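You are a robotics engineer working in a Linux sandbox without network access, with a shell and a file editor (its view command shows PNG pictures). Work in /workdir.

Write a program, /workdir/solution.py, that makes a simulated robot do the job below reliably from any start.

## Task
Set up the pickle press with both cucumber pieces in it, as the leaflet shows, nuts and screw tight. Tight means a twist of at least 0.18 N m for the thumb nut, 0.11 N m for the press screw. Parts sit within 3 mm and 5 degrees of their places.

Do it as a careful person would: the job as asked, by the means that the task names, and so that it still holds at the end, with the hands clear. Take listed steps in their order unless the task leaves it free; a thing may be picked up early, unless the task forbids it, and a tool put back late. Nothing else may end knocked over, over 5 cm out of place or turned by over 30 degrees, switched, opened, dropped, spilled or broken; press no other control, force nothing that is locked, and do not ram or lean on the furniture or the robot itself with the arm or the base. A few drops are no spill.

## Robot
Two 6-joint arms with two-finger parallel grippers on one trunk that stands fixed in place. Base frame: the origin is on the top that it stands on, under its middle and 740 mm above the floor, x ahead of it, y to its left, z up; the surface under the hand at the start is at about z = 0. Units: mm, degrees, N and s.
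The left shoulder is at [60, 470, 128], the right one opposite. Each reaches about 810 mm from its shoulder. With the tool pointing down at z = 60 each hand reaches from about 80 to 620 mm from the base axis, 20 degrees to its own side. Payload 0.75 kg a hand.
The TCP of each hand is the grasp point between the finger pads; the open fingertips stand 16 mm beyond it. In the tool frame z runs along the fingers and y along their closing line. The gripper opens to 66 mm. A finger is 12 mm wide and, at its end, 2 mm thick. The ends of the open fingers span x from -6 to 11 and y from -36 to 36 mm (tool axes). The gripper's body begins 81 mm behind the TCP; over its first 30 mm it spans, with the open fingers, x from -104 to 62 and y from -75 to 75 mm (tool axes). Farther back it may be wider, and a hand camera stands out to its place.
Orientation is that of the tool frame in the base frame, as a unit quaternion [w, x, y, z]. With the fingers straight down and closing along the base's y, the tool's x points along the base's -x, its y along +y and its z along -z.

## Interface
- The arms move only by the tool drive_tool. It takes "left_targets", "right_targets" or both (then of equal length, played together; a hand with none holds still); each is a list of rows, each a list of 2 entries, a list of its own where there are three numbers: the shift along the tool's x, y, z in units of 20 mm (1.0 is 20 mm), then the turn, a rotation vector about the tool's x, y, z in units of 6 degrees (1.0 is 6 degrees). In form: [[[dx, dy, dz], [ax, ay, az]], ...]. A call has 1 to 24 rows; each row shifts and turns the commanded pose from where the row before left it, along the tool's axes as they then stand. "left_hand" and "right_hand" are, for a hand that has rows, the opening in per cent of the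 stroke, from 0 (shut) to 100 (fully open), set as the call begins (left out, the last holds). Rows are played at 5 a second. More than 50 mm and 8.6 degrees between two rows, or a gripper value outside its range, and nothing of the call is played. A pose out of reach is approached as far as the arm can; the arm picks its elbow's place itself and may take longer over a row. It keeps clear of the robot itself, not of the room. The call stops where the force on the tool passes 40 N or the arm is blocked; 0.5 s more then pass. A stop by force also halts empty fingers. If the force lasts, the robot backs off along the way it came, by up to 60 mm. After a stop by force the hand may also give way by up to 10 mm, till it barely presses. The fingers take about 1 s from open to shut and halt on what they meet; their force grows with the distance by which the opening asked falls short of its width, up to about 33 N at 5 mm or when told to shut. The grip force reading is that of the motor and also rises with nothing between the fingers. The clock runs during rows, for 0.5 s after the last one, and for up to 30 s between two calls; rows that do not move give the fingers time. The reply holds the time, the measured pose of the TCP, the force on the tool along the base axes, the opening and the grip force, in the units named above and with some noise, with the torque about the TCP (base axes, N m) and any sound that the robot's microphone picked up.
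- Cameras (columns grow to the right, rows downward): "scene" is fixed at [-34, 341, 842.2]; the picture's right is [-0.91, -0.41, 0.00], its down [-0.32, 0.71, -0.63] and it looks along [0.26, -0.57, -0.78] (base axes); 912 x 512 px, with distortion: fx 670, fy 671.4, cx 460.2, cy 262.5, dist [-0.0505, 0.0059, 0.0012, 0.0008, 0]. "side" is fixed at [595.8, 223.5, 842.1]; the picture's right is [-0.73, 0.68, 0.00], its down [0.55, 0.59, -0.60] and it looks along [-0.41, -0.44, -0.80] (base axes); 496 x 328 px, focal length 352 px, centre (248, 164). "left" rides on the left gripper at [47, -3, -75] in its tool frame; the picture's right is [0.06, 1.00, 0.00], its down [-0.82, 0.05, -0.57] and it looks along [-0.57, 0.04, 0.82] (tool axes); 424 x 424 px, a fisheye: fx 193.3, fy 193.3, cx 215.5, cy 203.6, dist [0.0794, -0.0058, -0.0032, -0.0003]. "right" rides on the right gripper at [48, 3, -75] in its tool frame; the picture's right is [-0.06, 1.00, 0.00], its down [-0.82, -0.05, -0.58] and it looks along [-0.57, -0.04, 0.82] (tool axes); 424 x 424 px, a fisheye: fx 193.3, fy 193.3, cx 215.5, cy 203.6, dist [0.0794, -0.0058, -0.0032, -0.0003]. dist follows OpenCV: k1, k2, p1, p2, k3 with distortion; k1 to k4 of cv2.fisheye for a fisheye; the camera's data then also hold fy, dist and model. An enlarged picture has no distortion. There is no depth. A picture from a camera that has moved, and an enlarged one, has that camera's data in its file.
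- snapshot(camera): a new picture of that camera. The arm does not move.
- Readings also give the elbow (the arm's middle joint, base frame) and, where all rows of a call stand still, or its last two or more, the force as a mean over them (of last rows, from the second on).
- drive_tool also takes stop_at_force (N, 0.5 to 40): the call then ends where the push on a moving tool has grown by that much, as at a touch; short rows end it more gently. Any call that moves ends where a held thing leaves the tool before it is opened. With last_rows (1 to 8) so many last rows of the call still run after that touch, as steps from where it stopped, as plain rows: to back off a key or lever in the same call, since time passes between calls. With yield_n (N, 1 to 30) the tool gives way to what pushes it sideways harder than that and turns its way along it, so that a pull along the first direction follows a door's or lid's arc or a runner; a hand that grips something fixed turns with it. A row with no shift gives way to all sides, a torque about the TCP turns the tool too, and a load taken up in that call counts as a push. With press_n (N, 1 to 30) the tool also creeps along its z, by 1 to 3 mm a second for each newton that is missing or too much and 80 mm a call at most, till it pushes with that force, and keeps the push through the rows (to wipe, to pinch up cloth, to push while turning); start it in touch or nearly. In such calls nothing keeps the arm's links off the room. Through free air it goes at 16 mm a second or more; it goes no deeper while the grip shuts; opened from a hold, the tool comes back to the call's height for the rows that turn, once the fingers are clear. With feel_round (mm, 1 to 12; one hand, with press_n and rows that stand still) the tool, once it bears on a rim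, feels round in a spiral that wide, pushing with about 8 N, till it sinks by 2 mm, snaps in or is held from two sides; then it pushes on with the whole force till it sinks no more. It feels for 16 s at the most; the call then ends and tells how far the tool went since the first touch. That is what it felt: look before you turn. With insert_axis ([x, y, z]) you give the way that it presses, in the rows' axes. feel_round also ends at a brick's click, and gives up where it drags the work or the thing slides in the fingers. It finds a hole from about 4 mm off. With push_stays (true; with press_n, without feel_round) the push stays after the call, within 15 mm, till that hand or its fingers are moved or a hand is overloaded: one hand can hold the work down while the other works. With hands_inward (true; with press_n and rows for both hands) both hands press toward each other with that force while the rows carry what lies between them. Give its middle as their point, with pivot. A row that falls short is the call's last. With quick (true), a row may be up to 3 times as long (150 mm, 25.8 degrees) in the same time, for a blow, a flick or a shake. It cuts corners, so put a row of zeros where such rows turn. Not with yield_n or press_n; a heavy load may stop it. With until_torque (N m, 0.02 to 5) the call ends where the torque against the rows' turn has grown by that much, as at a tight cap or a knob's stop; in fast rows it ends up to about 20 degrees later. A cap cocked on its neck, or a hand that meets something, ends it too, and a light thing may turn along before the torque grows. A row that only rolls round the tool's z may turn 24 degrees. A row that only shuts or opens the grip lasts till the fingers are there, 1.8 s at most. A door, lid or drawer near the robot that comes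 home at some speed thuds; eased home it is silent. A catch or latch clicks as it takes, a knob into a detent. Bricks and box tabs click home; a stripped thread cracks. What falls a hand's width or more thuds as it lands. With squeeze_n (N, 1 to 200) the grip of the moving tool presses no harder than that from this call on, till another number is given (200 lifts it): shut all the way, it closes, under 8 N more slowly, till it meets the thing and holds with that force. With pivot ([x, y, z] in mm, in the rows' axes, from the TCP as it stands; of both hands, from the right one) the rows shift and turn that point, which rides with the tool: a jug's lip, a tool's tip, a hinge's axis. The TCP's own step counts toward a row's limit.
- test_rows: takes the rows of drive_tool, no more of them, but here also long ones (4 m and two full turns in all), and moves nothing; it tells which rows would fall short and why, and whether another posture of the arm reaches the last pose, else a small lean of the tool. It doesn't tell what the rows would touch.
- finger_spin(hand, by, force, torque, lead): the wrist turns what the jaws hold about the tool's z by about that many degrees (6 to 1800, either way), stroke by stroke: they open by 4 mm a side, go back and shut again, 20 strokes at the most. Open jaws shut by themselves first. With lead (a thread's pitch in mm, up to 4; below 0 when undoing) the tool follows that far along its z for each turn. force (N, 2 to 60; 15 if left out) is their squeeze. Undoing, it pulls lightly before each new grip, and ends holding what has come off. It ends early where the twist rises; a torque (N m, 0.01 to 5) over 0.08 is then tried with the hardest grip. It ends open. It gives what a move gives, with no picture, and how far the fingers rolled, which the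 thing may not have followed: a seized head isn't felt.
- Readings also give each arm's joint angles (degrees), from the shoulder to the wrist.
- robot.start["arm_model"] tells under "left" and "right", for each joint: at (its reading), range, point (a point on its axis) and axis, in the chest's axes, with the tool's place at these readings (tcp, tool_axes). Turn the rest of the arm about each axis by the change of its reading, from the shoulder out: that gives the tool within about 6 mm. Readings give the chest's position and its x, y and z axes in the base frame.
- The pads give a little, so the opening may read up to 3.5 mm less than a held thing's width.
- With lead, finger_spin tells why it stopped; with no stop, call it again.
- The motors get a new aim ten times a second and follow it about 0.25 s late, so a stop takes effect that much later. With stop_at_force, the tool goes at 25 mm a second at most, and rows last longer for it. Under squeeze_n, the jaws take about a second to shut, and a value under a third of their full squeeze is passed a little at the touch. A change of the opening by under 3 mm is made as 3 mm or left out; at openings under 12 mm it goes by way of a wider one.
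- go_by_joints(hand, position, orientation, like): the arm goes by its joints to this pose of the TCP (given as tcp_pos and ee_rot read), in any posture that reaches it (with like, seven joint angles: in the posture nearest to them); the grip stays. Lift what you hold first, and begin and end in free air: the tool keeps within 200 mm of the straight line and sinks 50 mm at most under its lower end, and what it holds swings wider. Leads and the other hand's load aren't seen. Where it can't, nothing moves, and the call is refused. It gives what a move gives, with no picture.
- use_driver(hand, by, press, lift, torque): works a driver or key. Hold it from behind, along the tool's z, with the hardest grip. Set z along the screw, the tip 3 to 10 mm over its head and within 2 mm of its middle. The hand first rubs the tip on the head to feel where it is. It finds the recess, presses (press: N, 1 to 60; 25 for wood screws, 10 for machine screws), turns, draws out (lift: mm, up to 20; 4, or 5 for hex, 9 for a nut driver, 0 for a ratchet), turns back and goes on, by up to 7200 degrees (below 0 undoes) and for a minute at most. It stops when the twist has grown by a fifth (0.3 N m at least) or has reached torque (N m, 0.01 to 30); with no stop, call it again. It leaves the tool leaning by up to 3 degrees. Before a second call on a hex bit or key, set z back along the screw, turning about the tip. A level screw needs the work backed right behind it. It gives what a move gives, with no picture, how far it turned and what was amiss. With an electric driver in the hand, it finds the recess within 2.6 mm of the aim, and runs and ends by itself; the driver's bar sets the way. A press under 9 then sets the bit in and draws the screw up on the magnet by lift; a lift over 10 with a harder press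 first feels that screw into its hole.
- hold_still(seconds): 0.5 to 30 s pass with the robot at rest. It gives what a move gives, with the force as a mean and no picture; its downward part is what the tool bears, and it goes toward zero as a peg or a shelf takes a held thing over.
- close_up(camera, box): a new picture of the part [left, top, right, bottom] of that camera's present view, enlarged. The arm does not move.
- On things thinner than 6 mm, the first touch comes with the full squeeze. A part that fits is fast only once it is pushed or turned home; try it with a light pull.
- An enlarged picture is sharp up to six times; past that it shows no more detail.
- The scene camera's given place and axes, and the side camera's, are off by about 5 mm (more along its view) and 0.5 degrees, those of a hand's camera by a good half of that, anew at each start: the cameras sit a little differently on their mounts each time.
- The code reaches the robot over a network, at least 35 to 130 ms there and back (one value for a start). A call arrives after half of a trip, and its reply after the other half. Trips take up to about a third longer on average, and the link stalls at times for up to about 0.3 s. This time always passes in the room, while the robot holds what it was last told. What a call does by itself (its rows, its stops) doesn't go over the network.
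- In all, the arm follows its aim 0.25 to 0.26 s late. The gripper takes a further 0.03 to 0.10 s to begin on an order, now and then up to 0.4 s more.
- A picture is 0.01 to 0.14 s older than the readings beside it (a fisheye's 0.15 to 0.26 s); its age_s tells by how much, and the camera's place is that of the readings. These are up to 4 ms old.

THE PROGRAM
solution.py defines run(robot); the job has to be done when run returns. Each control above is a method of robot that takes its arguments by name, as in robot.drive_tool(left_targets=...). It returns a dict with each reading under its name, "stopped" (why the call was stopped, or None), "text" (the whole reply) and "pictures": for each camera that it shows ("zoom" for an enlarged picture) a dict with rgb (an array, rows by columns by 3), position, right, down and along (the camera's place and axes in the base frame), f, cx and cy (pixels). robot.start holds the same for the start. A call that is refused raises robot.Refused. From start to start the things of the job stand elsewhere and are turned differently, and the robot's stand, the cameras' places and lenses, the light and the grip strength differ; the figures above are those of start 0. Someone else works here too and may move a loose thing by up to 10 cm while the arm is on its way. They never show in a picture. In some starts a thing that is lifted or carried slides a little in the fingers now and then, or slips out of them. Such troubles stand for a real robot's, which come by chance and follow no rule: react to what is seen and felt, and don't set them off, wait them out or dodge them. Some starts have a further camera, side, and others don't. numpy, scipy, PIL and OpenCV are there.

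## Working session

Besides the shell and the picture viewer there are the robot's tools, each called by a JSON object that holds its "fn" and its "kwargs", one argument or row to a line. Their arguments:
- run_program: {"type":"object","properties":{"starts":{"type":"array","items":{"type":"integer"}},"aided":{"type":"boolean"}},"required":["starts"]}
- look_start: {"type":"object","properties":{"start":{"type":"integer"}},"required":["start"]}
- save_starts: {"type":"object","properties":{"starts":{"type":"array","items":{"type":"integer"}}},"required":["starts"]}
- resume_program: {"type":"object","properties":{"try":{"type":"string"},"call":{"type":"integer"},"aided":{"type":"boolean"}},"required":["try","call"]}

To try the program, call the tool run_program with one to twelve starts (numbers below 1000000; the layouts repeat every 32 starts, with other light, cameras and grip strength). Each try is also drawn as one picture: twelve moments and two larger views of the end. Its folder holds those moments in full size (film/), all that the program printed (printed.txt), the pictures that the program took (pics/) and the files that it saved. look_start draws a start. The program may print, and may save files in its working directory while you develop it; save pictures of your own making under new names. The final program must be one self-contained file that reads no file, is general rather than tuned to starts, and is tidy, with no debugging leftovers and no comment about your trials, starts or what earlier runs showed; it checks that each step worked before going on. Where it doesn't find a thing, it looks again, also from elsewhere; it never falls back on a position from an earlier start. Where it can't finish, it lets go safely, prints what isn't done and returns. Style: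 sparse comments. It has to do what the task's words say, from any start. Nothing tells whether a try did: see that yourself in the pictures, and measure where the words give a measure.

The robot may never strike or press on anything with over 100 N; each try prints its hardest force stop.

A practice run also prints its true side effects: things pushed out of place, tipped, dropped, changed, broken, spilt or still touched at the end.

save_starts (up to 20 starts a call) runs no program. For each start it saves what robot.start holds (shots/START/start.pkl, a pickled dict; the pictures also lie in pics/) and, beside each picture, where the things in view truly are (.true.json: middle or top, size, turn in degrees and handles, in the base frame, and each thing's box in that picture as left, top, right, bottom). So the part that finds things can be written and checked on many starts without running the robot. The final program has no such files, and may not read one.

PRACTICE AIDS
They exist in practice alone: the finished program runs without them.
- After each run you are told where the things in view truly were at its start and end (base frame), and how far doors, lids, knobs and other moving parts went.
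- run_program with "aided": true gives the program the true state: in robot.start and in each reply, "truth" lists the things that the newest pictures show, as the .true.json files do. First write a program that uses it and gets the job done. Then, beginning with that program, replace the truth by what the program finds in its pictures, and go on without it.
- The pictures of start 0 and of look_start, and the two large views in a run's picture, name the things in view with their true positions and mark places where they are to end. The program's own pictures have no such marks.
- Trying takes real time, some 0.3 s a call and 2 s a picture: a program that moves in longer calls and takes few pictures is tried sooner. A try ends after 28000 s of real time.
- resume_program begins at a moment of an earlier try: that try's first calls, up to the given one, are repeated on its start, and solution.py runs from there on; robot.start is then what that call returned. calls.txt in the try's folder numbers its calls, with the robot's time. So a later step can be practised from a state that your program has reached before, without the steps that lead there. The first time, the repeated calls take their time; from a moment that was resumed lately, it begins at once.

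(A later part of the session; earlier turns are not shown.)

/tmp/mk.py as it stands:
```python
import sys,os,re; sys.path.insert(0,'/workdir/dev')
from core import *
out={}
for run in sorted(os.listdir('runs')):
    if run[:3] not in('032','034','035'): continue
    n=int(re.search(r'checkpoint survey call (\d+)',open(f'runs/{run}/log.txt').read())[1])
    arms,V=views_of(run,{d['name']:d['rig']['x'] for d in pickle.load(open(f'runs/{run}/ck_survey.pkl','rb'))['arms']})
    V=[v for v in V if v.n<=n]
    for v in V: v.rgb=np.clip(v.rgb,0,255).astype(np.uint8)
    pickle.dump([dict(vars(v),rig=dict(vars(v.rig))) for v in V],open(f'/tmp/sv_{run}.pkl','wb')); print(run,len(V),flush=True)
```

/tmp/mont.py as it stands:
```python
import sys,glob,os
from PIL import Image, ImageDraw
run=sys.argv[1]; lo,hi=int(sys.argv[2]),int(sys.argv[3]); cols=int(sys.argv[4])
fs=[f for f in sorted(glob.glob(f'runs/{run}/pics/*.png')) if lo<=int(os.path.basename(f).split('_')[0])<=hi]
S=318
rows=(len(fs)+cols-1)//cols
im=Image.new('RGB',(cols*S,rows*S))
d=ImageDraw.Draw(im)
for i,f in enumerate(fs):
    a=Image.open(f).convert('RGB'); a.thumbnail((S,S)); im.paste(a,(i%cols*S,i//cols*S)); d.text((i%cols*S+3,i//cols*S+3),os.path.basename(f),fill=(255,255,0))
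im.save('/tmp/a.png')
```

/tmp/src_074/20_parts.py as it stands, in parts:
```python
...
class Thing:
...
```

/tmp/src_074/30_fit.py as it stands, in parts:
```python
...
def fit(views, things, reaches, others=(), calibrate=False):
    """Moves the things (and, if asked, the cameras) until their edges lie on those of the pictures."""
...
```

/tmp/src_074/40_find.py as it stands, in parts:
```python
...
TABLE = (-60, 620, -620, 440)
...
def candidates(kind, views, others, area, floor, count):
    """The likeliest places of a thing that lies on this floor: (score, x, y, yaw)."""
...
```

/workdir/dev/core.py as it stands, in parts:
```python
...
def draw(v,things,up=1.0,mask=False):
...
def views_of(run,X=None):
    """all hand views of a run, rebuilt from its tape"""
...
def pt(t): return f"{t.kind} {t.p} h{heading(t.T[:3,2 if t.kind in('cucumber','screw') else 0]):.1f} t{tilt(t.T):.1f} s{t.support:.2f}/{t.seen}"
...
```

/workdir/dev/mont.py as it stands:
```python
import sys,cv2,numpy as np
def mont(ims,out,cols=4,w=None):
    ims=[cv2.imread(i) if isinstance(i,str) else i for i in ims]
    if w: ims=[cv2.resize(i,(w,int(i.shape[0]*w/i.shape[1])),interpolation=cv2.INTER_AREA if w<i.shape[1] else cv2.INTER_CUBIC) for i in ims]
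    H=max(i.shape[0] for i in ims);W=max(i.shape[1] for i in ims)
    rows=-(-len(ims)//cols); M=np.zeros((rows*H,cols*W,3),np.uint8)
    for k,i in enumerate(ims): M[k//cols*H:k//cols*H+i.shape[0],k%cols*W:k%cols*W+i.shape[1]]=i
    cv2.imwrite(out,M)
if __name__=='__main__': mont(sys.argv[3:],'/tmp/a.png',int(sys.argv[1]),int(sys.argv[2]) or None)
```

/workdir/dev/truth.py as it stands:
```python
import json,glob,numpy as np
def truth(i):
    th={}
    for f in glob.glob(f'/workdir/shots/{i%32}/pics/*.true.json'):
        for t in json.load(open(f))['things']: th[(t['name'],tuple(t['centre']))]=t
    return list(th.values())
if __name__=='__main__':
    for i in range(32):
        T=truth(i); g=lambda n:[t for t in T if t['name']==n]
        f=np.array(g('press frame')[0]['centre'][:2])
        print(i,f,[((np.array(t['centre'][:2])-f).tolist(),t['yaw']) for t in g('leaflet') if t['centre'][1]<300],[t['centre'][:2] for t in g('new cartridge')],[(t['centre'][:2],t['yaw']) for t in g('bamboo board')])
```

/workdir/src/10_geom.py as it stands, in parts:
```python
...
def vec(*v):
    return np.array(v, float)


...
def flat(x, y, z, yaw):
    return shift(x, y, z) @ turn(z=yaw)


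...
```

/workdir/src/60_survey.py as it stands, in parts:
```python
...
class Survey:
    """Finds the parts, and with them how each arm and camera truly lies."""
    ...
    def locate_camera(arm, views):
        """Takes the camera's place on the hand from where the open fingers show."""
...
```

```bash
cd /workdir && ls runs | tail -12 && ls runs/075_start287 runs/075_start287/pics && cat runs/075_start287/printed.txt; cat runs/075_start287/calls.txt | cut -c1-200; cat dev/core.py; cat dev/build.py
```

```text
074_start276
074_start278
074_start280
074_start287
075_start131
075_start146
075_start150
075_start170
075_start260
075_start276
075_start280
075_start287
runs/075_start287:
calls.txt
film
film.png
friction.txt
log.txt
pics
printed.txt
solution.py
tape.pkl

runs/075_start287/pics:
000_left.json
000_left.png
000_right.json
000_right.png
000_scene.json
000_scene.png
000_side.json
000_side.png
006_right.json
006_right.png
008_right.json
008_right.png
011_right.json
011_right.png
013_right.json
013_right.png
015_right.json
015_right.png
1 0.9 s go_by_joints
2 2.4 s drive_tool
3 3.2 s go_by_joints
4 6.2 s drive_tool
5 6.2 s snapshot
6 9.5 s drive_tool
7 9.5 s snapshot
8 12.3 s drive_tool
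9 12.4 s snapshot
10 14.6 s drive_tool
11 14.6 s snapshot
12 17.3 s drive_tool
13 17.3 s snapshot
import glob,pickle,sys,time
sys.path.insert(0,'/workdir/dev')
for _f in sorted(glob.glob('/workdir/src/*.py')): exec(compile(open(_f).read(),_f,'exec'))
from mont import mont
from truth import truth
np.set_printoptions(precision=2,suppress=True,linewidth=170)
SHO={'left':vec(60,470,128),'right':vec(60,-470,128)}
def tp(r,h): q=r[h+'_ee_rot']; return pose(r[h+'_tcp_pos'],Rotation.from_quat([*q[1:],q[0]]).as_matrix())
def load(run,rigs=None):
    d=pickle.load(open(f'/workdir/runs/{run}/rec.pkl','rb'))
    rigs=rigs or {h:Rig(SHO[h],inv(tp(d['start'],h))@camera_pose(d['start']['pictures'][h])) for h in SHO}
    V=[]
    for r in d['rec']:
        h=r['cam']; v=View(r['pic'],rigs[h],joints(SHO[h],tp(r['read'],h)),r['read'][h+'_gripper_width']) if h in SHO else View(r['pic'])
        v.tag=r['tag']; v.cam=h; v.zoom=r['box'] is not None; V.append(v)
    return rigs,V
NAMES={'enamel dish':'dish','cucumber piece':'cucumber','drop lid':'lid','yoke bar':'yoke','thumb nut':'nut','press screw':'screw','bamboo board':'board','screw stand':'stand','press frame':'frame'}
def true_things(i):
    out=[]
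    for t in truth(i):
        k=NAMES.get(t['name']); c=t['centre']
        if k=='cucumber': out.append(Thing(k,flat(*c,t['yaw'])@turn(y=90)))
        elif k=='screw': out.append(Thing(k,flat(*c,t['yaw'])@turn(y=-90)@shift(z=20)))
        elif k: out.append(Thing(k,flat(c[0],c[1],0,t['yaw'])))
    return out
def draw(v,things,up=1.0,mask=False):
    im=cv2.resize(np.clip(v.rgb,0,255).astype(np.uint8)[...,::-1],None,fx=up,fy=up,interpolation=cv2.INTER_CUBIC)
    for t in things:
        for g in t.edges(v.origin):
            if len(g[0]):
                for u in v.project(apply(t.T,g[0])):
                    if abs(u).max()<3000: cv2.circle(im,(int(((u[0]+.5)*up-.5)*8),int(((u[1]+.5)*up-.5)*8)),7,(255,0,255),-1,cv2.LINE_AA,3)
    if mask:
        m=cv2.resize(v.mask,im.shape[1::-1],interpolation=cv2.INTER_NEAREST); cv2.drawContours(im,cv2.findContours(m,cv2.RETR_LIST,cv2.CHAIN_APPROX_NONE)[0],-1,(0,255,255),1)
    return im
def report(matches):
    import collections; D=collections.defaultdict(list)
    for m in matches:
        r=-misses(m)/m['scale']
        for k in set(m['group']): s=(m['group']==k); D[(m['thing'].kind,k)].append((r[s&m['found']],s.sum()))
    for k in sorted(D):
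        r=np.concatenate([x[0] for x in D[k]]); n=sum(x[1] for x in D[k])
        if len(r): print(k[0],int(k[1]),f'{len(r)}/{n} out {np.median(r):.2f} mad {np.median(abs(r-np.median(r))):.2f}')
def tape(run):
    out=[]
    with open(f'/workdir/runs/{run}/tape.pkl','rb') as f:
        while True:
            try: out.append(pickle.load(f))
            except EOFError: return out
def views_of(run,X=None):
    """all hand views of a run, rebuilt from its tape"""
    Tp=tape(run); dec=lambda p:dict(p,rgb=cv2.imdecode(p['rgb'],1))
    import os; root,n0=run,0
    while os.path.exists(f'/workdir/runs/{root}/base.txt'):
        root,n=open(f'/workdir/runs/{root}/base.txt').read().split(); n0=n0 or int(n)
    s0=pickle.load(open(f'/workdir/runs/{root}/tape.pkl','rb'))[2]
    class R: start=dict(s0,pictures={c:dec(p) for c,p in s0['pictures'].items()})
    arms={h:Arm(R,h,Room()) for h in SHO}; V=[]
    if X is None:
        try: X=pickle.load(open(f'/workdir/runs/{run}/rigs.pkl','rb'))
        except FileNotFoundError: X={}
    for h in X: arms[h].rig.x=np.array(X[h])
    for h in arms: arms[h].read(Tp[0][2])
    for n,(name,k,r) in enumerate([x for x in Tp[1:] if 'refused' not in x[2]],1+n0):
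        if 'right_tcp_pos' in r:
            for h in arms:
                if h+'_targets' in k or k.get('hand')==h: arms[h].read(r)
        if name in('snapshot','close_up') and 'pictures' in r:
            h=k['camera']; p=dec(list(r['pictures'].values())[0]); a=arms.get(h)
            v=View(p,a.rig,a.q,a.width,a.gain if name=='close_up' else None) if a else View(p)
            if a: a.gain=v.gain
            v.n,v.cam,v.zoom=n,h,name=='close_up'; V.append(v)
    return arms,V
class Replay:
    """hands back a run's replies in order"""
    class Refused(Exception): pass
    def __init__(s,run):
        s.T=tape(run); s.n=0; s.start=s.dec(s.T[0][2])
    def dec(s,r): return dict(r,pictures={c:dict(p,rgb=cv2.imdecode(p['rgb'],1)) for c,p in r['pictures'].items()})
    def __getattr__(s,name):
        def call(**k):
            s.n+=1
            while name!='drive_tool' and s.T[s.n][0]=='drive_tool': s.n+=1
            if name=='drive_tool' and s.T[s.n][0]!=name: s.n-=1; return s.last
            assert s.T[s.n][0]==name,(s.n,name,s.T[s.n][0]); r=s.dec(s.T[s.n][2])
            if name=='drive_tool': s.last=r
            return r
        return call
def pt(t): return f"{t.kind} {t.p} h{heading(t.T[:3,2 if t.kind in('cucumber','screw') else 0]):.1f} t{tilt(t.T):.1f} s{t.support:.2f}/{t.seen}"
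def survey_views(run):
    """the views of a run's survey (saved by /tmp/mk.py) and the parts that it found"""
    new=lambda c,d:(lambda o:(vars(o).update(d),o)[1])(c.__new__(c))
    V=[new(View,dict(d,rgb=np.float32(d['rgb']),rig=new(Rig,d['rig']))) for d in pickle.load(open(f'/tmp/sv_{run}.pkl','rb'))]
    P=[new(Thing,dict(d,solids=SOLIDS[d['kind']])) for d in pickle.load(open(f'/workdir/runs/{run}/ck_survey.pkl','rb'))['parts']]
    return V,P
_new=lambda c,d:(lambda o:(vars(o).update(d),o)[1])(c.__new__(c))
def job_of(run,ck):
    st=pickle.load(open(f'/workdir/runs/{run}/ck_{ck}.pkl','rb')); room=Room(); room.parts=[_new(Thing,dict(d,solids=SOLIDS[d['kind']])) for d in st['parts']]; room.frame=room.all('frame')[0]; arms=[]
    for d in st['arms']:
        a=_new(Arm,dict(d,failures=[])); a.rig=_new(Rig,d['rig']); a.room=room; arms.append(a)
    return room,arms
def view_from(path,arm,width=66.0,gain=None):
    """a view from a run's pics folder, with the arm (rig) of another run of the same start"""
    import json; p=dict(json.load(open(path+'.json')),rgb=cv2.imread(path+'.png')[...,::-1])
    return View(p,arm.rig,joints(arm.shoulder,camera_pose(p)@inv(arm.rig.mount)),width,gain)
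import glob,sys
s=''.join(open(f).read() for f in sorted(glob.glob('/workdir/src/*.py')))
if len(sys.argv)<2 or sys.argv[1]!='final':
    s+='\n\nDEV = %r\nexec(compile(open("/workdir/dev/hooks.py").read(), "hooks", "exec"))\n'%(sys.argv[1:],)
compile(s,'solution.py','exec'); open('/workdir/solution.py','w').write(s); print(len(s.splitlines()),'lines')
```

```bash
cd /workdir && cat src/40_find.py src/30_fit.py && cat > /tmp/m287.py <<'E'
import sys; sys.path.insert(0,'/workdir/dev')
import cv2,glob,numpy as np
ims=[cv2.imread(f) for f in sorted(glob.glob('/workdir/runs/075_start287/pics/0[01][1-9]_right.png'))]
sc=cv2.imread('/workdir/runs/075_start287/pics/000_scene.png'); sc=cv2.resize(sc[:,200:712],(424,424))
ims.append(sc)
cv2.imwrite('/tmp/a.png',np.vstack([np.hstack(ims[:3]),np.hstack(ims[3:6])]))
E
python3 /tmp/m287.py
```

```text
# ---------------------------------------------------------------- finding things

TABLE = (-60, 620, -620, 440)

# colour, height at which it shows, length, width, corner radius, turn after which it looks the same
PATTERNS = {
    "frame": ("wood", 16, 226, 132, 2, 180), "yoke": ("wood", 12, 216, 36, 1, 180), "lid": ("wood", 6, 118, 74, 8, 180),
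    "stand": ("wood", 15, 51, 51, 1, 90), "board": ("straw", 6, 100, 112, 1, 180), "nut": ("brass", 11, 28, 28, 14, 0),
    "cucumber": ("green", 15, 98, 30, 4, 180), "screw": ("red", 21, 25, 41, 5, 180), "cartridge": ("blue", 75, 54, 54, 27, 0),
    "dish": ("bead", DISH_H - 1.5, DISH_L - 3, DISH_W - 3, 8.5, 180),
}


def colour_maps(view):
    """How much each pixel looks like each material, and which pixels show the table's things at all."""
    if view.colours is None:
        hue, sat, val = cv2.split(cv2.cvtColor(view.rgb / 255, cv2.COLOR_RGB2HSV))
        hue = (hue + 60) % 360 - 60

        def over(v, level, soft):
            return np.clip((v - level) / soft + 0.5, 0, 1)

        def shade(low, high, saturation):
            return over(hue, low, 4) * over(-hue, -high, 4) * over(sat, saturation, 0.1) * over(val, 0.2, 0.1)

        size = 2 * int(max(2, view.f[0] / 80)) + 1
        red, blue = view.rgb[..., 0], view.rgb[..., 2]
        dark, cool = (cv2.morphologyEx(v, cv2.MORPH_BLACKHAT, np.ones((size, size))) for v in (red, red - blue))
        bead = over(dark, 12, 12) * over(cool, 5, 6) * over(blue - red, -10, 10)
        maps = dict(
            wood=shade(16, 40, 0.2), brass=shade(39, 60, 0.55), green=shade(72, 140, 0.22), red=shade(-18, 12, 0.35),
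            straw=shade(41, 64, 0.22), blue=shade(190, 220, 0.42), bead=cv2.dilate(bead, np.ones((2, 2))),
            clear=(view.mask == 0) & ((val > 0.24) | (sat > 0.35)))
        view.colours = {name: np.uint8(share * 255) for name, share in maps.items()}
    return view.colours


def plan_view(views, colour, cells):
    """The share of a colour at these points, over all the views, and where any view sees them."""
    total = weight = np.zeros(cells.shape[:2], np.float32)
    for view in views:
        uv, maps, ray = view.project(cells), colour_maps(view), view.origin - cells
        steep = np.clip(unit(ray)[..., 2] - 0.45, 0, 1)
        w = view.inside(uv) * (sample(maps["clear"], uv) / 255) * steep * view.f[0] / norm(ray, axis=-1)
        total, weight = total + w * sample(maps[colour], uv) / 255, weight + w
    return np.float32(total / (weight + 1e-6)), np.float32(weight > 0.01)


def candidates(kind, views, others, area, floor, count):
    """The likeliest places of a thing that lies on this floor: (score, x, y, yaw)."""
    colour, height, length, width, r, period = PATTERNS[kind]
    cell = 2.5 if kind == "dish" else np.clip(length / 30, 2.5, 5)
    x, y = np.meshgrid(np.arange(area[0], area[1], cell), np.arange(area[2], area[3], cell), indexing="ij")
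    cells = np.dstack([x, y, np.full_like(x, floor + height)])
    share, seen = plan_view(views, colour, cells)
    for other in others:
        if other.kind in PATTERNS and other.kind != "dish" and floor < 1 and other.p[2] < 30:
            level = cells * (1, 1, 0) + (0, 0, other.p[2] + (other.kind not in ("cucumber", "screw")))
            if other.kind != "board" or kind == "nut":
                seen *= other.distance(level) > 1
    half = int((np.hypot(length, width) / 2 + 14) / cell)
    grid = np.dstack([*np.mgrid[-half:half + 1, -half:half + 1] * cell, np.zeros((2 * half + 1,) * 2)])
    best, turned = np.full_like(share, -1), np.zeros_like(share)
    for yaw in np.arange(0, period or 1, 5 if length > 100 else 9):
        d = prism_distance(apply(turn(z=-yaw), grid), (length, width, r, -999, 999, 0, 0))
        inner, outer = (np.abs(d) < 2.2, np.abs(np.abs(d) - 9) < 3) if kind == "dish" else (d < -1, np.abs(d - 8) < 4)
        (a, na), (b, nb) = ([cv2.filter2D(m, -1, np.float32(k / k.sum()), borderType=cv2.BORDER_CONSTANT)
                             for m in (share * seen, seen)] for k in (inner, outer))
        score = a / np.maximum(na, 0.7) - b / np.maximum(nb, 0.3)
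        turned[score > best] = yaw
        best = np.maximum(best, score)
    out = []
    while len(out) < count and best.max() > 0.15:
        i = np.unravel_index(best.argmax(), best.shape)
        out.append((best[i], x[i], y[i], turned[i]))
        best[np.hypot(x - x[i], y - y[i]) < max(0.7 * min(length, width), 0.3 * length)] = -1
    return out


def lying(kind, x, y, floor, yaw, fallen):
    """The ways in which a thing may lie whose colour shows at this place."""
    if kind == "nut" and fallen:
        ways = [(flat(x, y, floor, yaw), RESTING)] + [
            (flat(x, y, floor + 13, way) @ turn(y=90) @ shift(z=-9), RESTING) for way in range(0, 360, 30)]
    elif kind == "yoke" and fallen:
        ways = [(flat(x, y, floor, yaw), RESTING), (flat(x, y, floor + 17, yaw) @ inv(ON_EDGE), RESTING)]
    elif kind == "cucumber":
        ways = [(flat(x, y, floor + CUCUMBER_R + 1, yaw) @ turn(y=90), vec(30, 30, 3, 4, 4, 20))]
    elif kind == "screw":
        ways = [(flat(x, y, floor + 21, yaw + flip) @ turn(y=-lean), vec(30, 30, 1, 1.5, 1.5, 20))
                for flip in (0, 180) for lean in (90, 68)] + [(shift(x, y, floor + KNOB_HALF) @ turn(x=180), RESTING)]
    else:
        ways = [(flat(x, y, floor, yaw), RESTING)]
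    return [Thing(kind, T, sigma) for T, sigma in ways]


def best_views(views, thing, count):
    def worth(view):
        uv = view.project(thing.p + np.mgrid[-1:2, -1:2, 0:1].reshape(3, -1).T * min(PATTERNS[thing.kind][2:4]) / 2)
        return view.shows(uv).mean() * view.f[0] / norm(view.origin - thing.p) * unit(view.origin - thing.p)[2]
    return sorted(views, key=worth, reverse=True)[:count]


def find(kind, views, others=(), area=TABLE, floor=0.0, count=4, fallen=False):
    """Things of this kind whose outlines fit the views, the most convincing first."""
    found = []
    for score, x, y, yaw in candidates(kind, views, others, area, floor, count):
        ways = lying(kind, x, y, floor, yaw, fallen)
        for thing in ways:
            fit(best_views(views, thing, 4), [thing], (8, 4, 2), others)
            if kind == "nut" and thing.support > 0.75:
                break
        thing = max(ways, key=lambda t: t.support * (t.seen if kind == "screw" else 1))
        thing.score = score
        if thing.support > 0.35 and thing.seen >= 12 and norm(thing.p[:2] - (x, y)) < 20:
            found.append(thing)
    return sorted(found, key=lambda t: -t.score * t.support)


def right_way(view, nut):
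    """The pose of a nut that lies flat, turned over if need be: only its underside shows the round hub."""
    middle = apply(nut.T, (0, 0, NUT_H / 2))
    if 45 < tilt(nut.T) < 135 or unit(view.origin - middle)[2] < 0.75:
        return nut.T
    r, a = np.mgrid[6.3:10.5:0.3, 0:2 * np.pi:0.036]
    face = sample(view.rgb, view.project(middle + np.dstack([r * np.cos(a), r * np.sin(a), 0 * r + NUT_H / 2])))
    hub = np.abs(np.diff(face, axis=0)).mean() > 1.35 * np.abs(np.diff(face, axis=1)).mean()
    return nut.T if hub == (tilt(nut.T) > 90) else nut.T @ shift(z=NUT_H) @ turn(x=180)


# ---------------------------------------------------------------- fitting outlines to pictures

SLACK = vec(0.15, 0.15, 0.15, 0.06, 0.06, 0.06)  # how far one view may lie off what its arm's figures say


def hidden(P, origin, thing, others):
    """Which points lie behind something, seen from origin."""
    d = origin - P
    steps = np.minimum(np.geomspace(2.5, 160, 26)[None, :], norm(d, axis=1)[:, None])
    Q = P[:, None] + unit(d)[:, None] * steps[..., None]
    out = thing.distance(Q).min(1) < -1.0
    for other in others:
        if other is not thing and other.distance(P).min() < 160:
            out |= other.distance(Q).min(1) < 0.5
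    return out


def strength(profile, look, step, width):
    """How much the colours along each search line look like the wanted edge, place by place."""
    lag = int(round((1 if look in ("steel", "tip", "bead", "dark", "hole") else 1.5) / step))
    rise = np.roll(profile, -lag, 1) - np.roll(profile, lag, 1)
    rise /= np.clip(profile.mean((1, 2), keepdims=True) / 120, 0.5, 1)
    if look in ("steel", "tip"):
        return norm(rise, axis=2) * 0.6
    rise = rise @ np.float32(LOOKS[look])
    if look == "bead":
        half, at = np.round(np.maximum(width, 2) / 2 / step).astype(int)[:, None], np.arange(rise.shape[1])
        inner, outer = (np.take_along_axis(rise, (at + s * half) % len(at), 1) for s in (-1, 1))
        return 1.5 * np.sqrt(np.maximum(-inner, 0) * np.maximum(outer, 0))
    return rise


def match_edges(view, thing, reach, others):
    """Finds the thing's edges within reach (mm) of where its pose puts them."""
    mask = view.mask * (thing.kind != "fingers")
    groups = [g for g in thing.edges(view.origin) if len(g[0]) and (g[3] != "tip" or reach < 3.1)]
    if not groups:
        return None
    local, tangent, outward = (np.vstack([g[k] for g in groups]) for k in range(3))
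    group = np.concatenate([np.full(len(g[0]), k) for k, g in enumerate(groups)])
    P, R = apply(thing.T, local), thing.T[:3, :3]
    uv = view.project(P)
    keep = view.inside(uv)
    if keep.any():
        keep[keep] = (sample(mask, uv[keep][:, None])[:, 0] == 0) & ~hidden(P[keep], view.origin, thing, others)
    if keep.sum() < 4:
        return None
    local, P, uv, group = local[keep], P[keep], uv[keep], group[keep]
    along = (view.project(P + 0.1 * tangent[keep] @ R.T) - uv) * 10
    normal = unit(along[:, ::-1] * (1, -1))
    normal *= np.sign(((view.project(P + 0.1 * outward[keep] @ R.T) - uv) * normal).sum(1))[:, None]
    across = unit(np.cross(P - view.origin, tangent[keep] @ R.T))
    scale = norm(view.project(P + 0.1 * across) - uv, axis=1) * 10
    span = float(np.clip(reach * np.median(scale), 1.5, 70))
    step = 0.5 if span < 10 else 1.0
    pad = 3 + (1.6 * scale.max() if thing.kind == "dish" else 0)
    s = np.arange(-int((span + pad) / step), int((span + pad) / step) + 1) * step
    lines = uv[:, None] + s[None, :, None] * normal[:, None]
    profile = sum(sample(view.rgb, lines + k * unit(along)[:, None]) for k in (-1, 0, 1)) / 3
    score = np.zeros(lines.shape[:2], np.float32)
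    for k, g in enumerate(groups):
        if (group == k).any():
            score[group == k] = strength(profile[group == k], g[3], step, 3 * scale[group == k])
    peak = (score >= np.roll(score, 1, 1)) & (score > np.roll(score, -1, 1)) & (np.abs(s) <= span)
    peak &= view.inside(lines) & (sample(mask, lines) == 0)
    best = np.clip((score * peak * (1 - 0.5 * (s / span) ** 2)).argmax(1), 1, len(s) - 2)
    a, b, c = (score[np.arange(len(best)), best + k] for k in (-1, 0, 1))
    offset = s[best] + step * np.clip((a - c) / (2 * (a - 2 * b + c) - 1e-6), -0.5, 0.5)
    found = (b > 11) & peak[np.arange(len(best)), best]
    lobed = np.array([g[3] == "red" for g in groups])[group]
    noise, near = np.hypot(0.9, scale * np.where(lobed, LOBES, 0.3)), np.hypot(1, scale * np.where(lobed, LOBES, 0.8))
    return dict(view=view, thing=thing, local=local, target=uv + offset[:, None] * normal, normal=normal,
                found=found, scale=scale, span=span, noise=noise, near=near, group=group)


def scan(view, thing, others, reach, step, yaws=(0,)):
    """The thing's pose, shifted and turned on its floor, in which its edges best meet those of the picture."""
    groups = [g for g in thing.edges(view.origin) if g[3] in LOOKS]
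    local, outward = (np.vstack([g[k] for g in groups]) for k in (0, 2))
    looks = np.vstack([np.tile(np.float32(LOOKS[g[3]]), (len(g[0]), 1)) for g in groups])
    keep = np.flatnonzero(~hidden(apply(thing.T, local), view.origin, thing, others))
    keep, best = keep[::1 + len(keep) // 70], (0, thing.T)
    shifts = np.mgrid[-reach:reach + 0.1:step, -reach:reach + 0.1:step, 0:1].reshape(3, -1).T
    for yaw in yaws if len(keep) else ():
        T = nudge(thing.T, vec(0, 0, 0, 0, 0, yaw))
        inner, outer = (view.project(apply(T, local[keep] + s * outward[keep]) + shifts[:, None]) for s in (-step, step))
        rise = ((sample(view.rgb, outer) - sample(view.rgb, inner)) * looks[keep]).sum(-1)
        score = (np.clip(rise, -10, 35) * (view.shows(inner) & view.shows(outer))).sum(1)
        best = max(best, (score.max(), pose(shifts[score.argmax()]) @ T), key=lambda b: b[0])
    return best[1]


def misses(m):
    return ((m["view"].project(apply(m["thing"].T, m["local"])) - m["target"]) * m["normal"]).sum(1)


def fit(views, things, reaches, others=(), calibrate=False):
    """Moves the things (and, if asked, the cameras) until their edges lie on those of the pictures."""
    loose = list(views) if calibrate else []
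    rigs = list({id(v.rig): v.rig for v in loose}.values())
    at, size = {}, 0
    for item in list(things) + loose + rigs:
        at[id(item)] = slice(size, size + (14 if isinstance(item, Rig) else 6))
        size = at[id(item)].stop
    begin = [t.T for t in things]
    sigma = np.concatenate([t.sigma for t in things] + [SLACK] * len(loose) + [r.sigma for r in rigs])
    axes = np.eye(size)
    for t in things:
        axes[at[id(t)], at[id(t)]] = np.kron(np.eye(2), t.axes)
    prior = axes @ np.diag(sigma ** -2.0) @ axes.T
    for reach in reaches:
        matches = [match_edges(v, t, reach, others) for v in views for t in things]
        matches = [m for m in matches if m]
        for narrow in (2, 3.5, 5):
            drift = np.concatenate([between(T, t.T) for T, t in zip(begin, things)] + [v.slack for v in loose]
                                   + [r.x - r.mean for r in rigs])
            H, g = prior.copy(), prior @ drift
            by_rig = {id(v): v.rig.jacobian(v.q) for v in loose}
            for m in matches:
                view, thing = m["view"], m["thing"]
                P = apply(thing.T, m["local"])
                uv, r = view.project(P), misses(m)
                pull = np.column_stack([((view.project(P + 0.05 * e) - uv) * m["normal"]).sum(1) * 20 for e in np.eye(3)])
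                J = np.zeros((len(P), size))
                J[:, at[id(thing)]] = np.hstack([pull, np.radians(np.cross(P - thing.p, pull))])
                if calibrate:
                    J[:, at[id(view)]] = by_view = -np.hstack([pull, np.radians(np.cross(P - view.origin, pull))])
                    J[:, at[id(view.rig)]] = by_view @ by_rig[id(view)]
                w = m["found"] / (1 + (r / np.maximum(m["span"] / narrow, 0.6 * m["noise"])) ** 2) ** 2 / m["noise"] ** 2
                H += J.T @ (J * w[:, None])
                g += J.T @ (w * r)
            move = -np.linalg.solve(H, g)
            for t in things:
                t.T = nudge(t.T, move[at[id(t)]])
            for r in rigs:
                r.x = r.x + move[at[id(r)]]
            for v in loose:
                v.slack = v.slack + move[at[id(v)]]
            for v in views:
                v.place()
    for t in things:
        good = [m["found"] & (np.abs(misses(m)) < m["near"]) for m in matches if m["thing"] is t]
        t.seen = int(sum(g.sum() for g in good))
        t.support = t.seen / max(1, sum(len(g) for g in good))
    return matches
```

View /tmp/a.png

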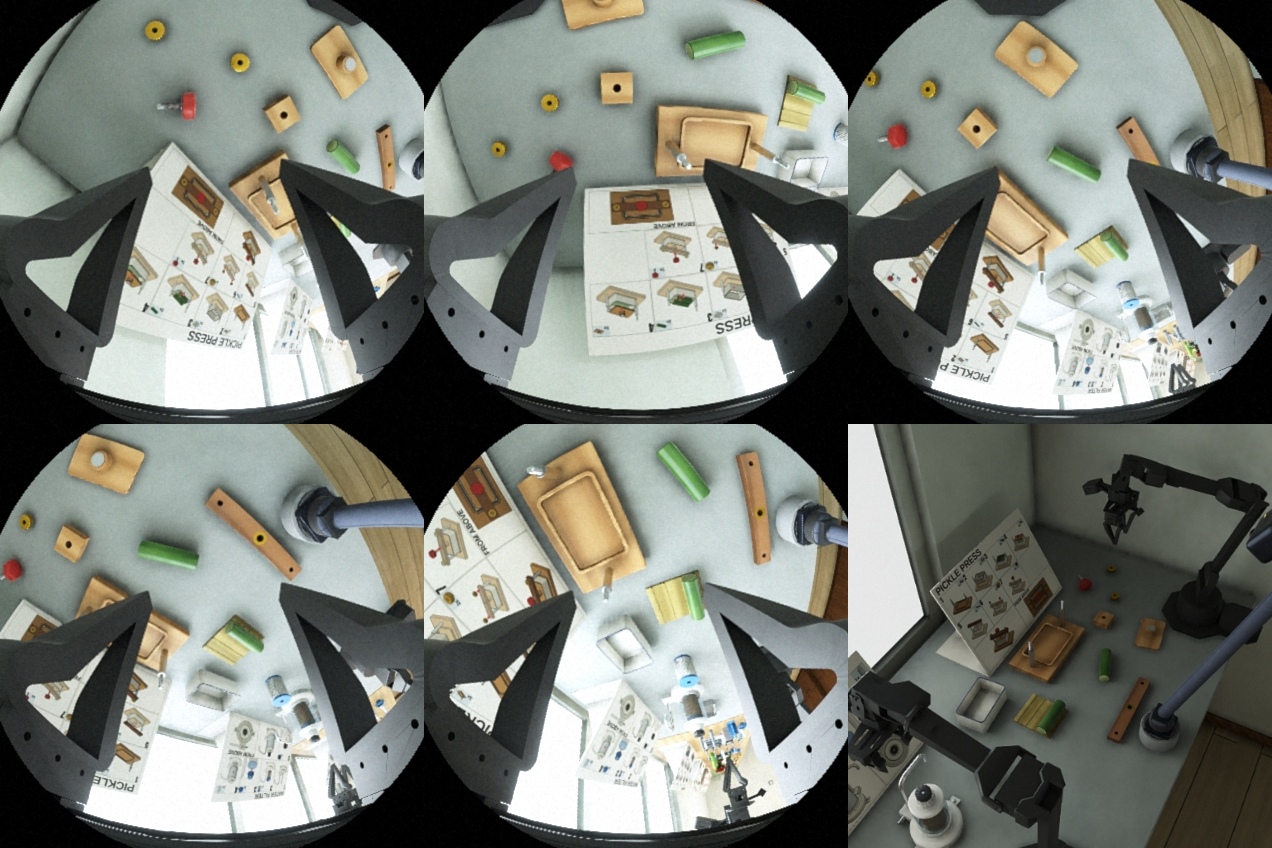

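```bash
cd /workdir && cat > /tmp/t287.py <<'E'
import sys; sys.path.insert(0,'/workdir/dev')
from core import *
run=sys.argv[1]
arms,V=views_of(run,{})
V=[v for v in V if v.cam=='right'][:5]
Survey.locate_camera(arms['right'],V)
ims=[]
for v in V:
    th=[]
    for score,x,y,yaw in candidates("frame",[v],(),TABLE,0,2):
        frame = Thing("frame", flat(x, y, 0, yaw), vec(30, 30, 20, 5, 5, 20))
        fit([v],[frame],(20,12,6,3,2))
        print(v.n,round(float(score),2),x,y,yaw,pt(frame)); th.append(frame)
    ims.append(draw(v,th[:1],1.0))
ims.append(ims[-1]*0)
cv2.imwrite('/tmp/a.png',np.vstack([np.hstack(ims[:3]),np.hstack(ims[3:6])]))
E
python3 /tmp/t287.py 075_start287; sed -n 1,212p src/20_parts.py
```

```text
5 0.69 390.0 -180.0 90.0 frame [ 388.12 -175.85  -22.25] h92.3 t2.5 s0.61/88
5 0.46 455.0 -255.0 160.0 frame [ 451.99 -249.69   -3.54] h156.5 t3.2 s0.13/22
7 0.88 400.0 -160.0 90.0 frame [ 402.83 -151.3   -14.36] h91.1 t5.1 s0.69/140
7 0.5 595.0 -290.0 0.0 frame [ 618.23 -289.63  -10.09] h2.3 t3.6 s0.30/62
9 0.81 415.0 -150.0 90.0 frame [ 424.27 -148.36   -0.87] h92.1 t3.6 s0.95/110
9 0.43 165.0 -395.0 90.0 frame [ 167.64 -407.29  -14.41] h102.2 t5.9 s0.38/60
11 0.55 435.0 -65.0 0.0 frame [447.04 -75.91 -24.7 ] h6.6 t13.2 s0.46/77
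11 0.48 -35.0 180.0 70.0 frame [-18.67 190.43  -4.69] h53.6 t2.1 s0.30/38
13 0.98 420.0 -150.0 90.0 frame [ 418.33 -146.53    1.89] h90.0 t5.0 s0.80/189
13 0.66 -40.0 115.0 90.0 frame [-59.91 117.09   9.15] h84.5 t0.8 s0.64/47


# ---------------------------------------------------------------- the parts

BASE_TOP, SEAT_Z, SEAT_TOP, SHOULDER_Z, STUD_TOP, POST_X = 20.0, 22.0, 28.0, 92.0, 124.0, 90.0
DISH_L, DISH_W, DISH_H, DISH_WALL, DISH_FLOOR = 130.0, 85.0, 50.0, 3.0, 4.0
CUCUMBER_R, LID_H, YOKE_H, NUT_H, HUB_H, STAND_H = 15.0, 30.0, 16.0, 16.0, 4.0, 22.0
KNOB_HALF, LOBES, SCREW_TIP = 9.0, 1.4, -51.0
NUT_START, NUT_END, SCREW_START, SCREW_END = 115.0, 108.0, 154.0, 137.0
ON_EDGE = shift(z=YOKE_H / 2) @ turn(x=90)  # in the yoke: its middle, with z toward a narrow side

# Solids are upright prisms: length, width, corner radius, bottom, top, x of the middle, wall.
SOLIDS = {
    "frame": [(224, 130, 2, 0, BASE_TOP, 0, 0), (147, 102, 12, BASE_TOP, SEAT_TOP, 0, 6)]
    + [(16, 16, 8, BASE_TOP, SHOULDER_Z, x, 0) for x in (-POST_X, POST_X)]
    + [(8, 8, 4, SHOULDER_Z, STUD_TOP, x, 0) for x in (-POST_X, POST_X)],
    "dish": [(DISH_L, DISH_W, 10, 0, DISH_H, 0, DISH_WALL), (DISH_L, DISH_W, 10, 0, DISH_FLOOR, 0, 0)],
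    "cucumber": [(30, 30, 15, -50, 50, 0, 0)],
    "lid": [(118, 73, 8, 0, 8, 0, 0), (28, 28, 14, 8, LID_H, 0, 0)],
    "yoke": [(216, 34, 1, 0, YOKE_H, 0, 0)],
    "nut": [(28, 28, 14, HUB_H, NUT_H, 0, 0), (17, 17, 8.5, 0, HUB_H, 0, 0)],
    "screw": [(42, 42, 21, -KNOB_HALF, KNOB_HALF, 0, 0), (12, 12, 6, SCREW_TIP, -KNOB_HALF, 0, 0)],
    "stand": [(48, 48, 1, 0, STAND_H, 0, 0)],
    "board": [(100, 112, 1, 0, 9, 0, 0)],
    "cartridge": [(54, 54, 27, 0, 75, 0, 0)],
}


def prism_distance(P, solid):
    length, width, r, bottom, top, x, wall = solid
    a, b = np.abs(P[..., 0] - x) - length / 2 + r, np.abs(P[..., 1]) - width / 2 + r
    side = np.hypot(np.maximum(a, 0), np.maximum(b, 0)) + np.minimum(np.maximum(a, b), 0) - r
    if wall:
        side = np.abs(side + wall / 2) - wall / 2
    up = np.maximum(bottom - P[..., 2], P[..., 2] - top)
    return np.hypot(np.maximum(side, 0), np.maximum(up, 0)) + np.minimum(np.maximum(side, up), 0)


@lru_cache(maxsize=None)
def rim_points(length, width, r, step=4.0):
    """Points round a rounded rectangle, with their outward normals."""
    points, normals = [], []
    for k in range(4):
        a, b = (length / 2, width / 2) if k % 2 == 0 else (width / 2, length / 2)
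        n, m = int(2 * (b - r) / step), (int(np.clip(r / 2, 4, 7)) if r > 2.5 else 0)
        arc = (np.arange(m) + 0.5) * np.pi / 2 / max(m, 1)
        out = np.column_stack([np.cos(arc), np.sin(arc), 0 * arc])
        side = np.column_stack([np.full(n, a), ((np.arange(n) + 0.5) / max(n, 1) * 2 - 1) * (b - r), np.zeros(n)])
        R = turn(z=90 * k)
        points.append(apply(R, np.vstack([side, vec(a - r, b - r, 0) + r * out])))
        normals.append(apply(R, np.vstack([np.tile(vec(1, 0, 0), (n, 1)), out])))
    return np.vstack(points), np.vstack(normals)


# An edge is (points, tangents, outward directions, look); the look says what changes across it.

def loop(length, width, r, z, look, x=0.0):
    P, N = rim_points(length, width, r)
    return P + (x, 0, z), np.cross((0, 0, 1), N), N, look


def ring(r, z, look, x=0.0):
    return loop(2 * r, 2 * r, r, z, look, x)


def outline(eye, length, width, r, bottom, top, look):
    P, T, N, _ = loop(length, width, r, 0, look)
    near = ((eye - P) * N).sum(1) > 0
    if eye[2] < bottom:
        near = ~near
    P[:, 2] = np.where(near, bottom, top)
    return P, T, N, look


def end_arc(eye, r, z, outward, look):
    """The half of an end face's rim that is part of the outline."""
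    P, T, N, _ = ring(r, z, look)
    keep = (unit(eye - P) * N).sum(1) * np.sign((z - eye[2]) * outward) > 0.12
    return P[keep], T[keep], unit(N[keep] + (0, 0, outward)), look


def knob_rims(eye, outward):
    """At a grazing angle the knob's end face may look pale, and then its near rim shows."""
    slope = (eye[2] * outward - 8) / norm(eye[:2])
    P, T, N, look = ring(20.2, 8.3 * outward, "band")
    near = ((unit(eye - P) * N).sum(1) > 0.12) & (-0.45 < slope < (0.25 if outward > 0 else 0.05))
    rims = [(P[near], T[near], 0 * N[near] + (0, 0, outward), look)]
    return rims if -0.45 < slope < 0.05 else rims + [end_arc(eye, 20.6, 7.6 * outward, outward, "red")]


def flanks(eye, r, bottom, top, look, x=0.0):
    d = eye[:2] - (x, 0)
    z = np.linspace(bottom, top, max(3, int((top - bottom) / 2.5)) if norm(d) > 1.3 * r else 0)
    a = np.arctan2(d[1], d[0]) + np.arccos(min(1, r / (norm(d) + 1e-9))) * np.repeat([1, -1], len(z))
    N = np.column_stack([np.cos(a), np.sin(a), 0 * a])
    return r * N + np.column_stack([0 * a + x, 0 * a, np.tile(z, 2)]), np.tile(vec(0, 0, 1), (len(a), 1)), N, look


def edges_of(kind, eye):
    if kind == "frame":
        studs = [e for x in (-POST_X, POST_X)
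                 for e in (flanks(eye, 4, SHOULDER_Z + 3, STUD_TOP - 2, "steel", x), ring(3, STUD_TOP, "steel", x))]
        return [outline(eye, 224, 130, 1, 0, BASE_TOP, "wood")] + studs
    if kind == "dish":
        return [loop(DISH_L - 2.4, DISH_W - 2.4, 8.8, DISH_H - 0.8, "bead")]
    if kind == "cucumber":
        return [flanks(eye, 14.7, -48, 48, "green")] + [
            end_arc(eye, 14.7, 49.8 * s, s, "green") for s in (-1, 1)]
    if kind == "lid":
        return [outline(eye, 117.2, 72.2, 8, 0, 8, "wood"), ring(10.5, LID_H, "disc")]
    if kind == "yoke" and abs(eye[1]) > 2 * abs(eye[2] - YOKE_H / 2):
        P, T, N, look = outline(apply(inv(ON_EDGE), eye), 215.6, 15.6, 1, -17, 17, "wood")
        return [(apply(ON_EDGE, P), T @ ON_EDGE[:3, :3].T, N @ ON_EDGE[:3, :3].T, look)]
    if kind == "yoke":
        return [outline(eye, 215.6, 33.6, 1, 0, YOKE_H, "wood"), ring(6.5, YOKE_H, "hole"), ring(12, YOKE_H, "insert")] + [
            ring(4.6, YOKE_H, "hole", x) for x in (-POST_X, POST_X)]
    if kind == "nut":
        rise = unit(eye - (0, 0, NUT_H / 2))[2]
        if abs(rise) > 0.55:
            return [ring(13.85, NUT_H if rise > 0 else HUB_H, "brass"), ring(4.37, NUT_H if rise > 0 else 0.8, "bore")]
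        return [flanks(eye, 13.5, HUB_H + 1, NUT_H - 1, "brass"), flanks(eye, 8.5, 0.5, HUB_H - 1, "brass")] + [
            end_arc(eye, r, z, way, "brass") for r, z, way in ((13.7, NUT_H, 1), (13.7, HUB_H, -1), (8.5, 0, -1))]
    if kind == "screw":
        return [flanks(eye, 5.8, SCREW_TIP + 9, -12, "steel"), end_arc(eye, 3.8, SCREW_TIP + 0.7, -1, "tip"),
                flanks(eye, 21.2, -5, 5, "red")] + knob_rims(eye, -1) + knob_rims(eye, 1)
    if kind == "stand":
        return [outline(eye, 48, 48, 1, 0, STAND_H, "wood"), ring(6.2, STAND_H, "hole")]
    if kind == "cartridge":
        return [ring(27, 75, "disc")]
    return [outline(eye, 100, 112, 1, 0, 8, "brass")]


# Weights of red, green and blue that give a value which rises outward across the edge.
LOOKS = {
    "wood": (-1, 0, 1), "hole": (1, 0, 0), "bore": (0.5, 0.5, -0.7), "disc": (1, 0, -1), "insert": (0, -0.6, 1),
    "green": (0.5, -1, 0.62), "red": (-1, 1, 0), "brass": (-0.5, -0.5, 1), "dark": (0.4, 0.3, 0.3),
    "bead": (1, 0, -0.6), "band": (0, 1, 0),
}

RESTING = vec(30, 30, 0.3, 0.15, 0.15, 20)


class Thing:
    def __init__(self, kind, T, sigma=RESTING, solids=None):
        self.kind, self.T, self.sigma, self.solids = kind, T, sigma, solids or SOLIDS[kind]
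        self.axes = np.eye(3)  # of sigma, which says how far a fit may move the thing
        self.score, self.support, self.seen = 0.0, 0.0, 0

    @property
    def p(self):
        return self.T[:3, 3]

    def distance(self, P):
        Q = apply(inv(self.T), P)
        return np.min([prism_distance(Q, s) for s in self.solids], axis=0)

    def edges(self, origin):
        return edges_of(self.kind, apply(inv(self.T), origin))

    def skin(self):
        """Points on the surface, in the thing's own frame."""
        return np.vstack([rim_points(length, width, r, 14)[0][::1 + (2 * r == width)] + (x, 0, z)
                          for length, width, r, bottom, top, x, _ in self.solids
                          for z in np.linspace(bottom, top, 2 + int((top - bottom) / 25))])


# The finger's cross-section along the tool's z: z, x from, x to, y from, y to (y from the pad).
FINGER = np.array([(16, -1, 9.5, 0, 2), (-35, -22, 19, 6, 21), (-48, -27, 29, 8, 25), (-60, -31, 27, 9, 25),
                   (-72, -22, 23, 10, 25)], float)


def finger_points(width, side, low=-72.0, high=16.0, step=6.0):
    z = np.linspace(low, high, int((high - low) / step) + 1)
    x0, x1, y0, y1 = (np.interp(z, FINGER[::-1, 0], FINGER[::-1, k]) for k in (1, 2, 3, 4))
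    return np.vstack([np.column_stack([x0 + (x1 - x0) * a, side * (width / 2 + y), z])
                      for a in np.linspace(0, 1, 4) for y in (y0, y1)])


def gripper_pieces(width):
    rail = np.array([(x, y, z) for x, z in ((-22, -66), (22, -74)) for y in (-75, -30, 0, 30, 75)], float)
    return [finger_points(width, s, *span) for s in (-1, 1) for span in ((-35, 16), (-72, -36))] + [rail]


# The rest of the hand as balls (x, y, z, radius): rail, the two cameras, motor and wrist.
BODY = np.array([(0, y, -99, 23) for y in (-56, -28, 0, 28, 56)] + [(48, 0, -82, 17), (30, 0, -105, 20)]
                + [(x, y, z, 22) for x, z in ((-50, -116), (-84, -116), (-99, -128)) for y in (-6, 6)]
                + [(0, 0, z, 38) for z in (-130, -165, -200)], float)
HULL = [(204, 180, 10, -240, -60, -28, 0), (80, 120, 10, -60, 26, 0, 0)]


@lru_cache(maxsize=64)
def hand_balls(width):
    fingers = np.vstack([finger_points(width, s, step=9.0) for s in (-1, 1)])
    return np.vstack([np.column_stack([fingers, np.zeros(len(fingers))]), BODY])


class Fingers(Thing):
    """The open fingers, whose outline shows where the camera sits on the hand."""

    def __init__(self, view):
        super().__init__("fingers", view.tool, vec(4, 4, 4, 1e-3, 1e-3, 1e-3), [(1, 1, 0, 0, 1, 0, 0)])
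        self.width = view.width

    def edges(self, origin):
        lines = (((8.5, 0.2, 16), (0, 0.2, 16), (0, -1, 0.5)), ((-1.4, 0.45, 14), (-17, 5.3, -24), (-1, -1, 0)),
                 ((9.8, 2.5, 14), (16.6, 15.1, -20), (1, 1, 0)))
        out = []
        for side, (a, b, n) in itertools.product((-1, 1), lines):
            mirror = vec(1, side, 1)
            P = (np.linspace(a, b, 14) + (0, self.width / 2, 0)) * mirror
            out.append((P, np.tile(unit(P[1] - P[0]), (14, 1)), np.tile(unit(vec(*n)) * mirror, (14, 1)), "dark"))
        return out
```

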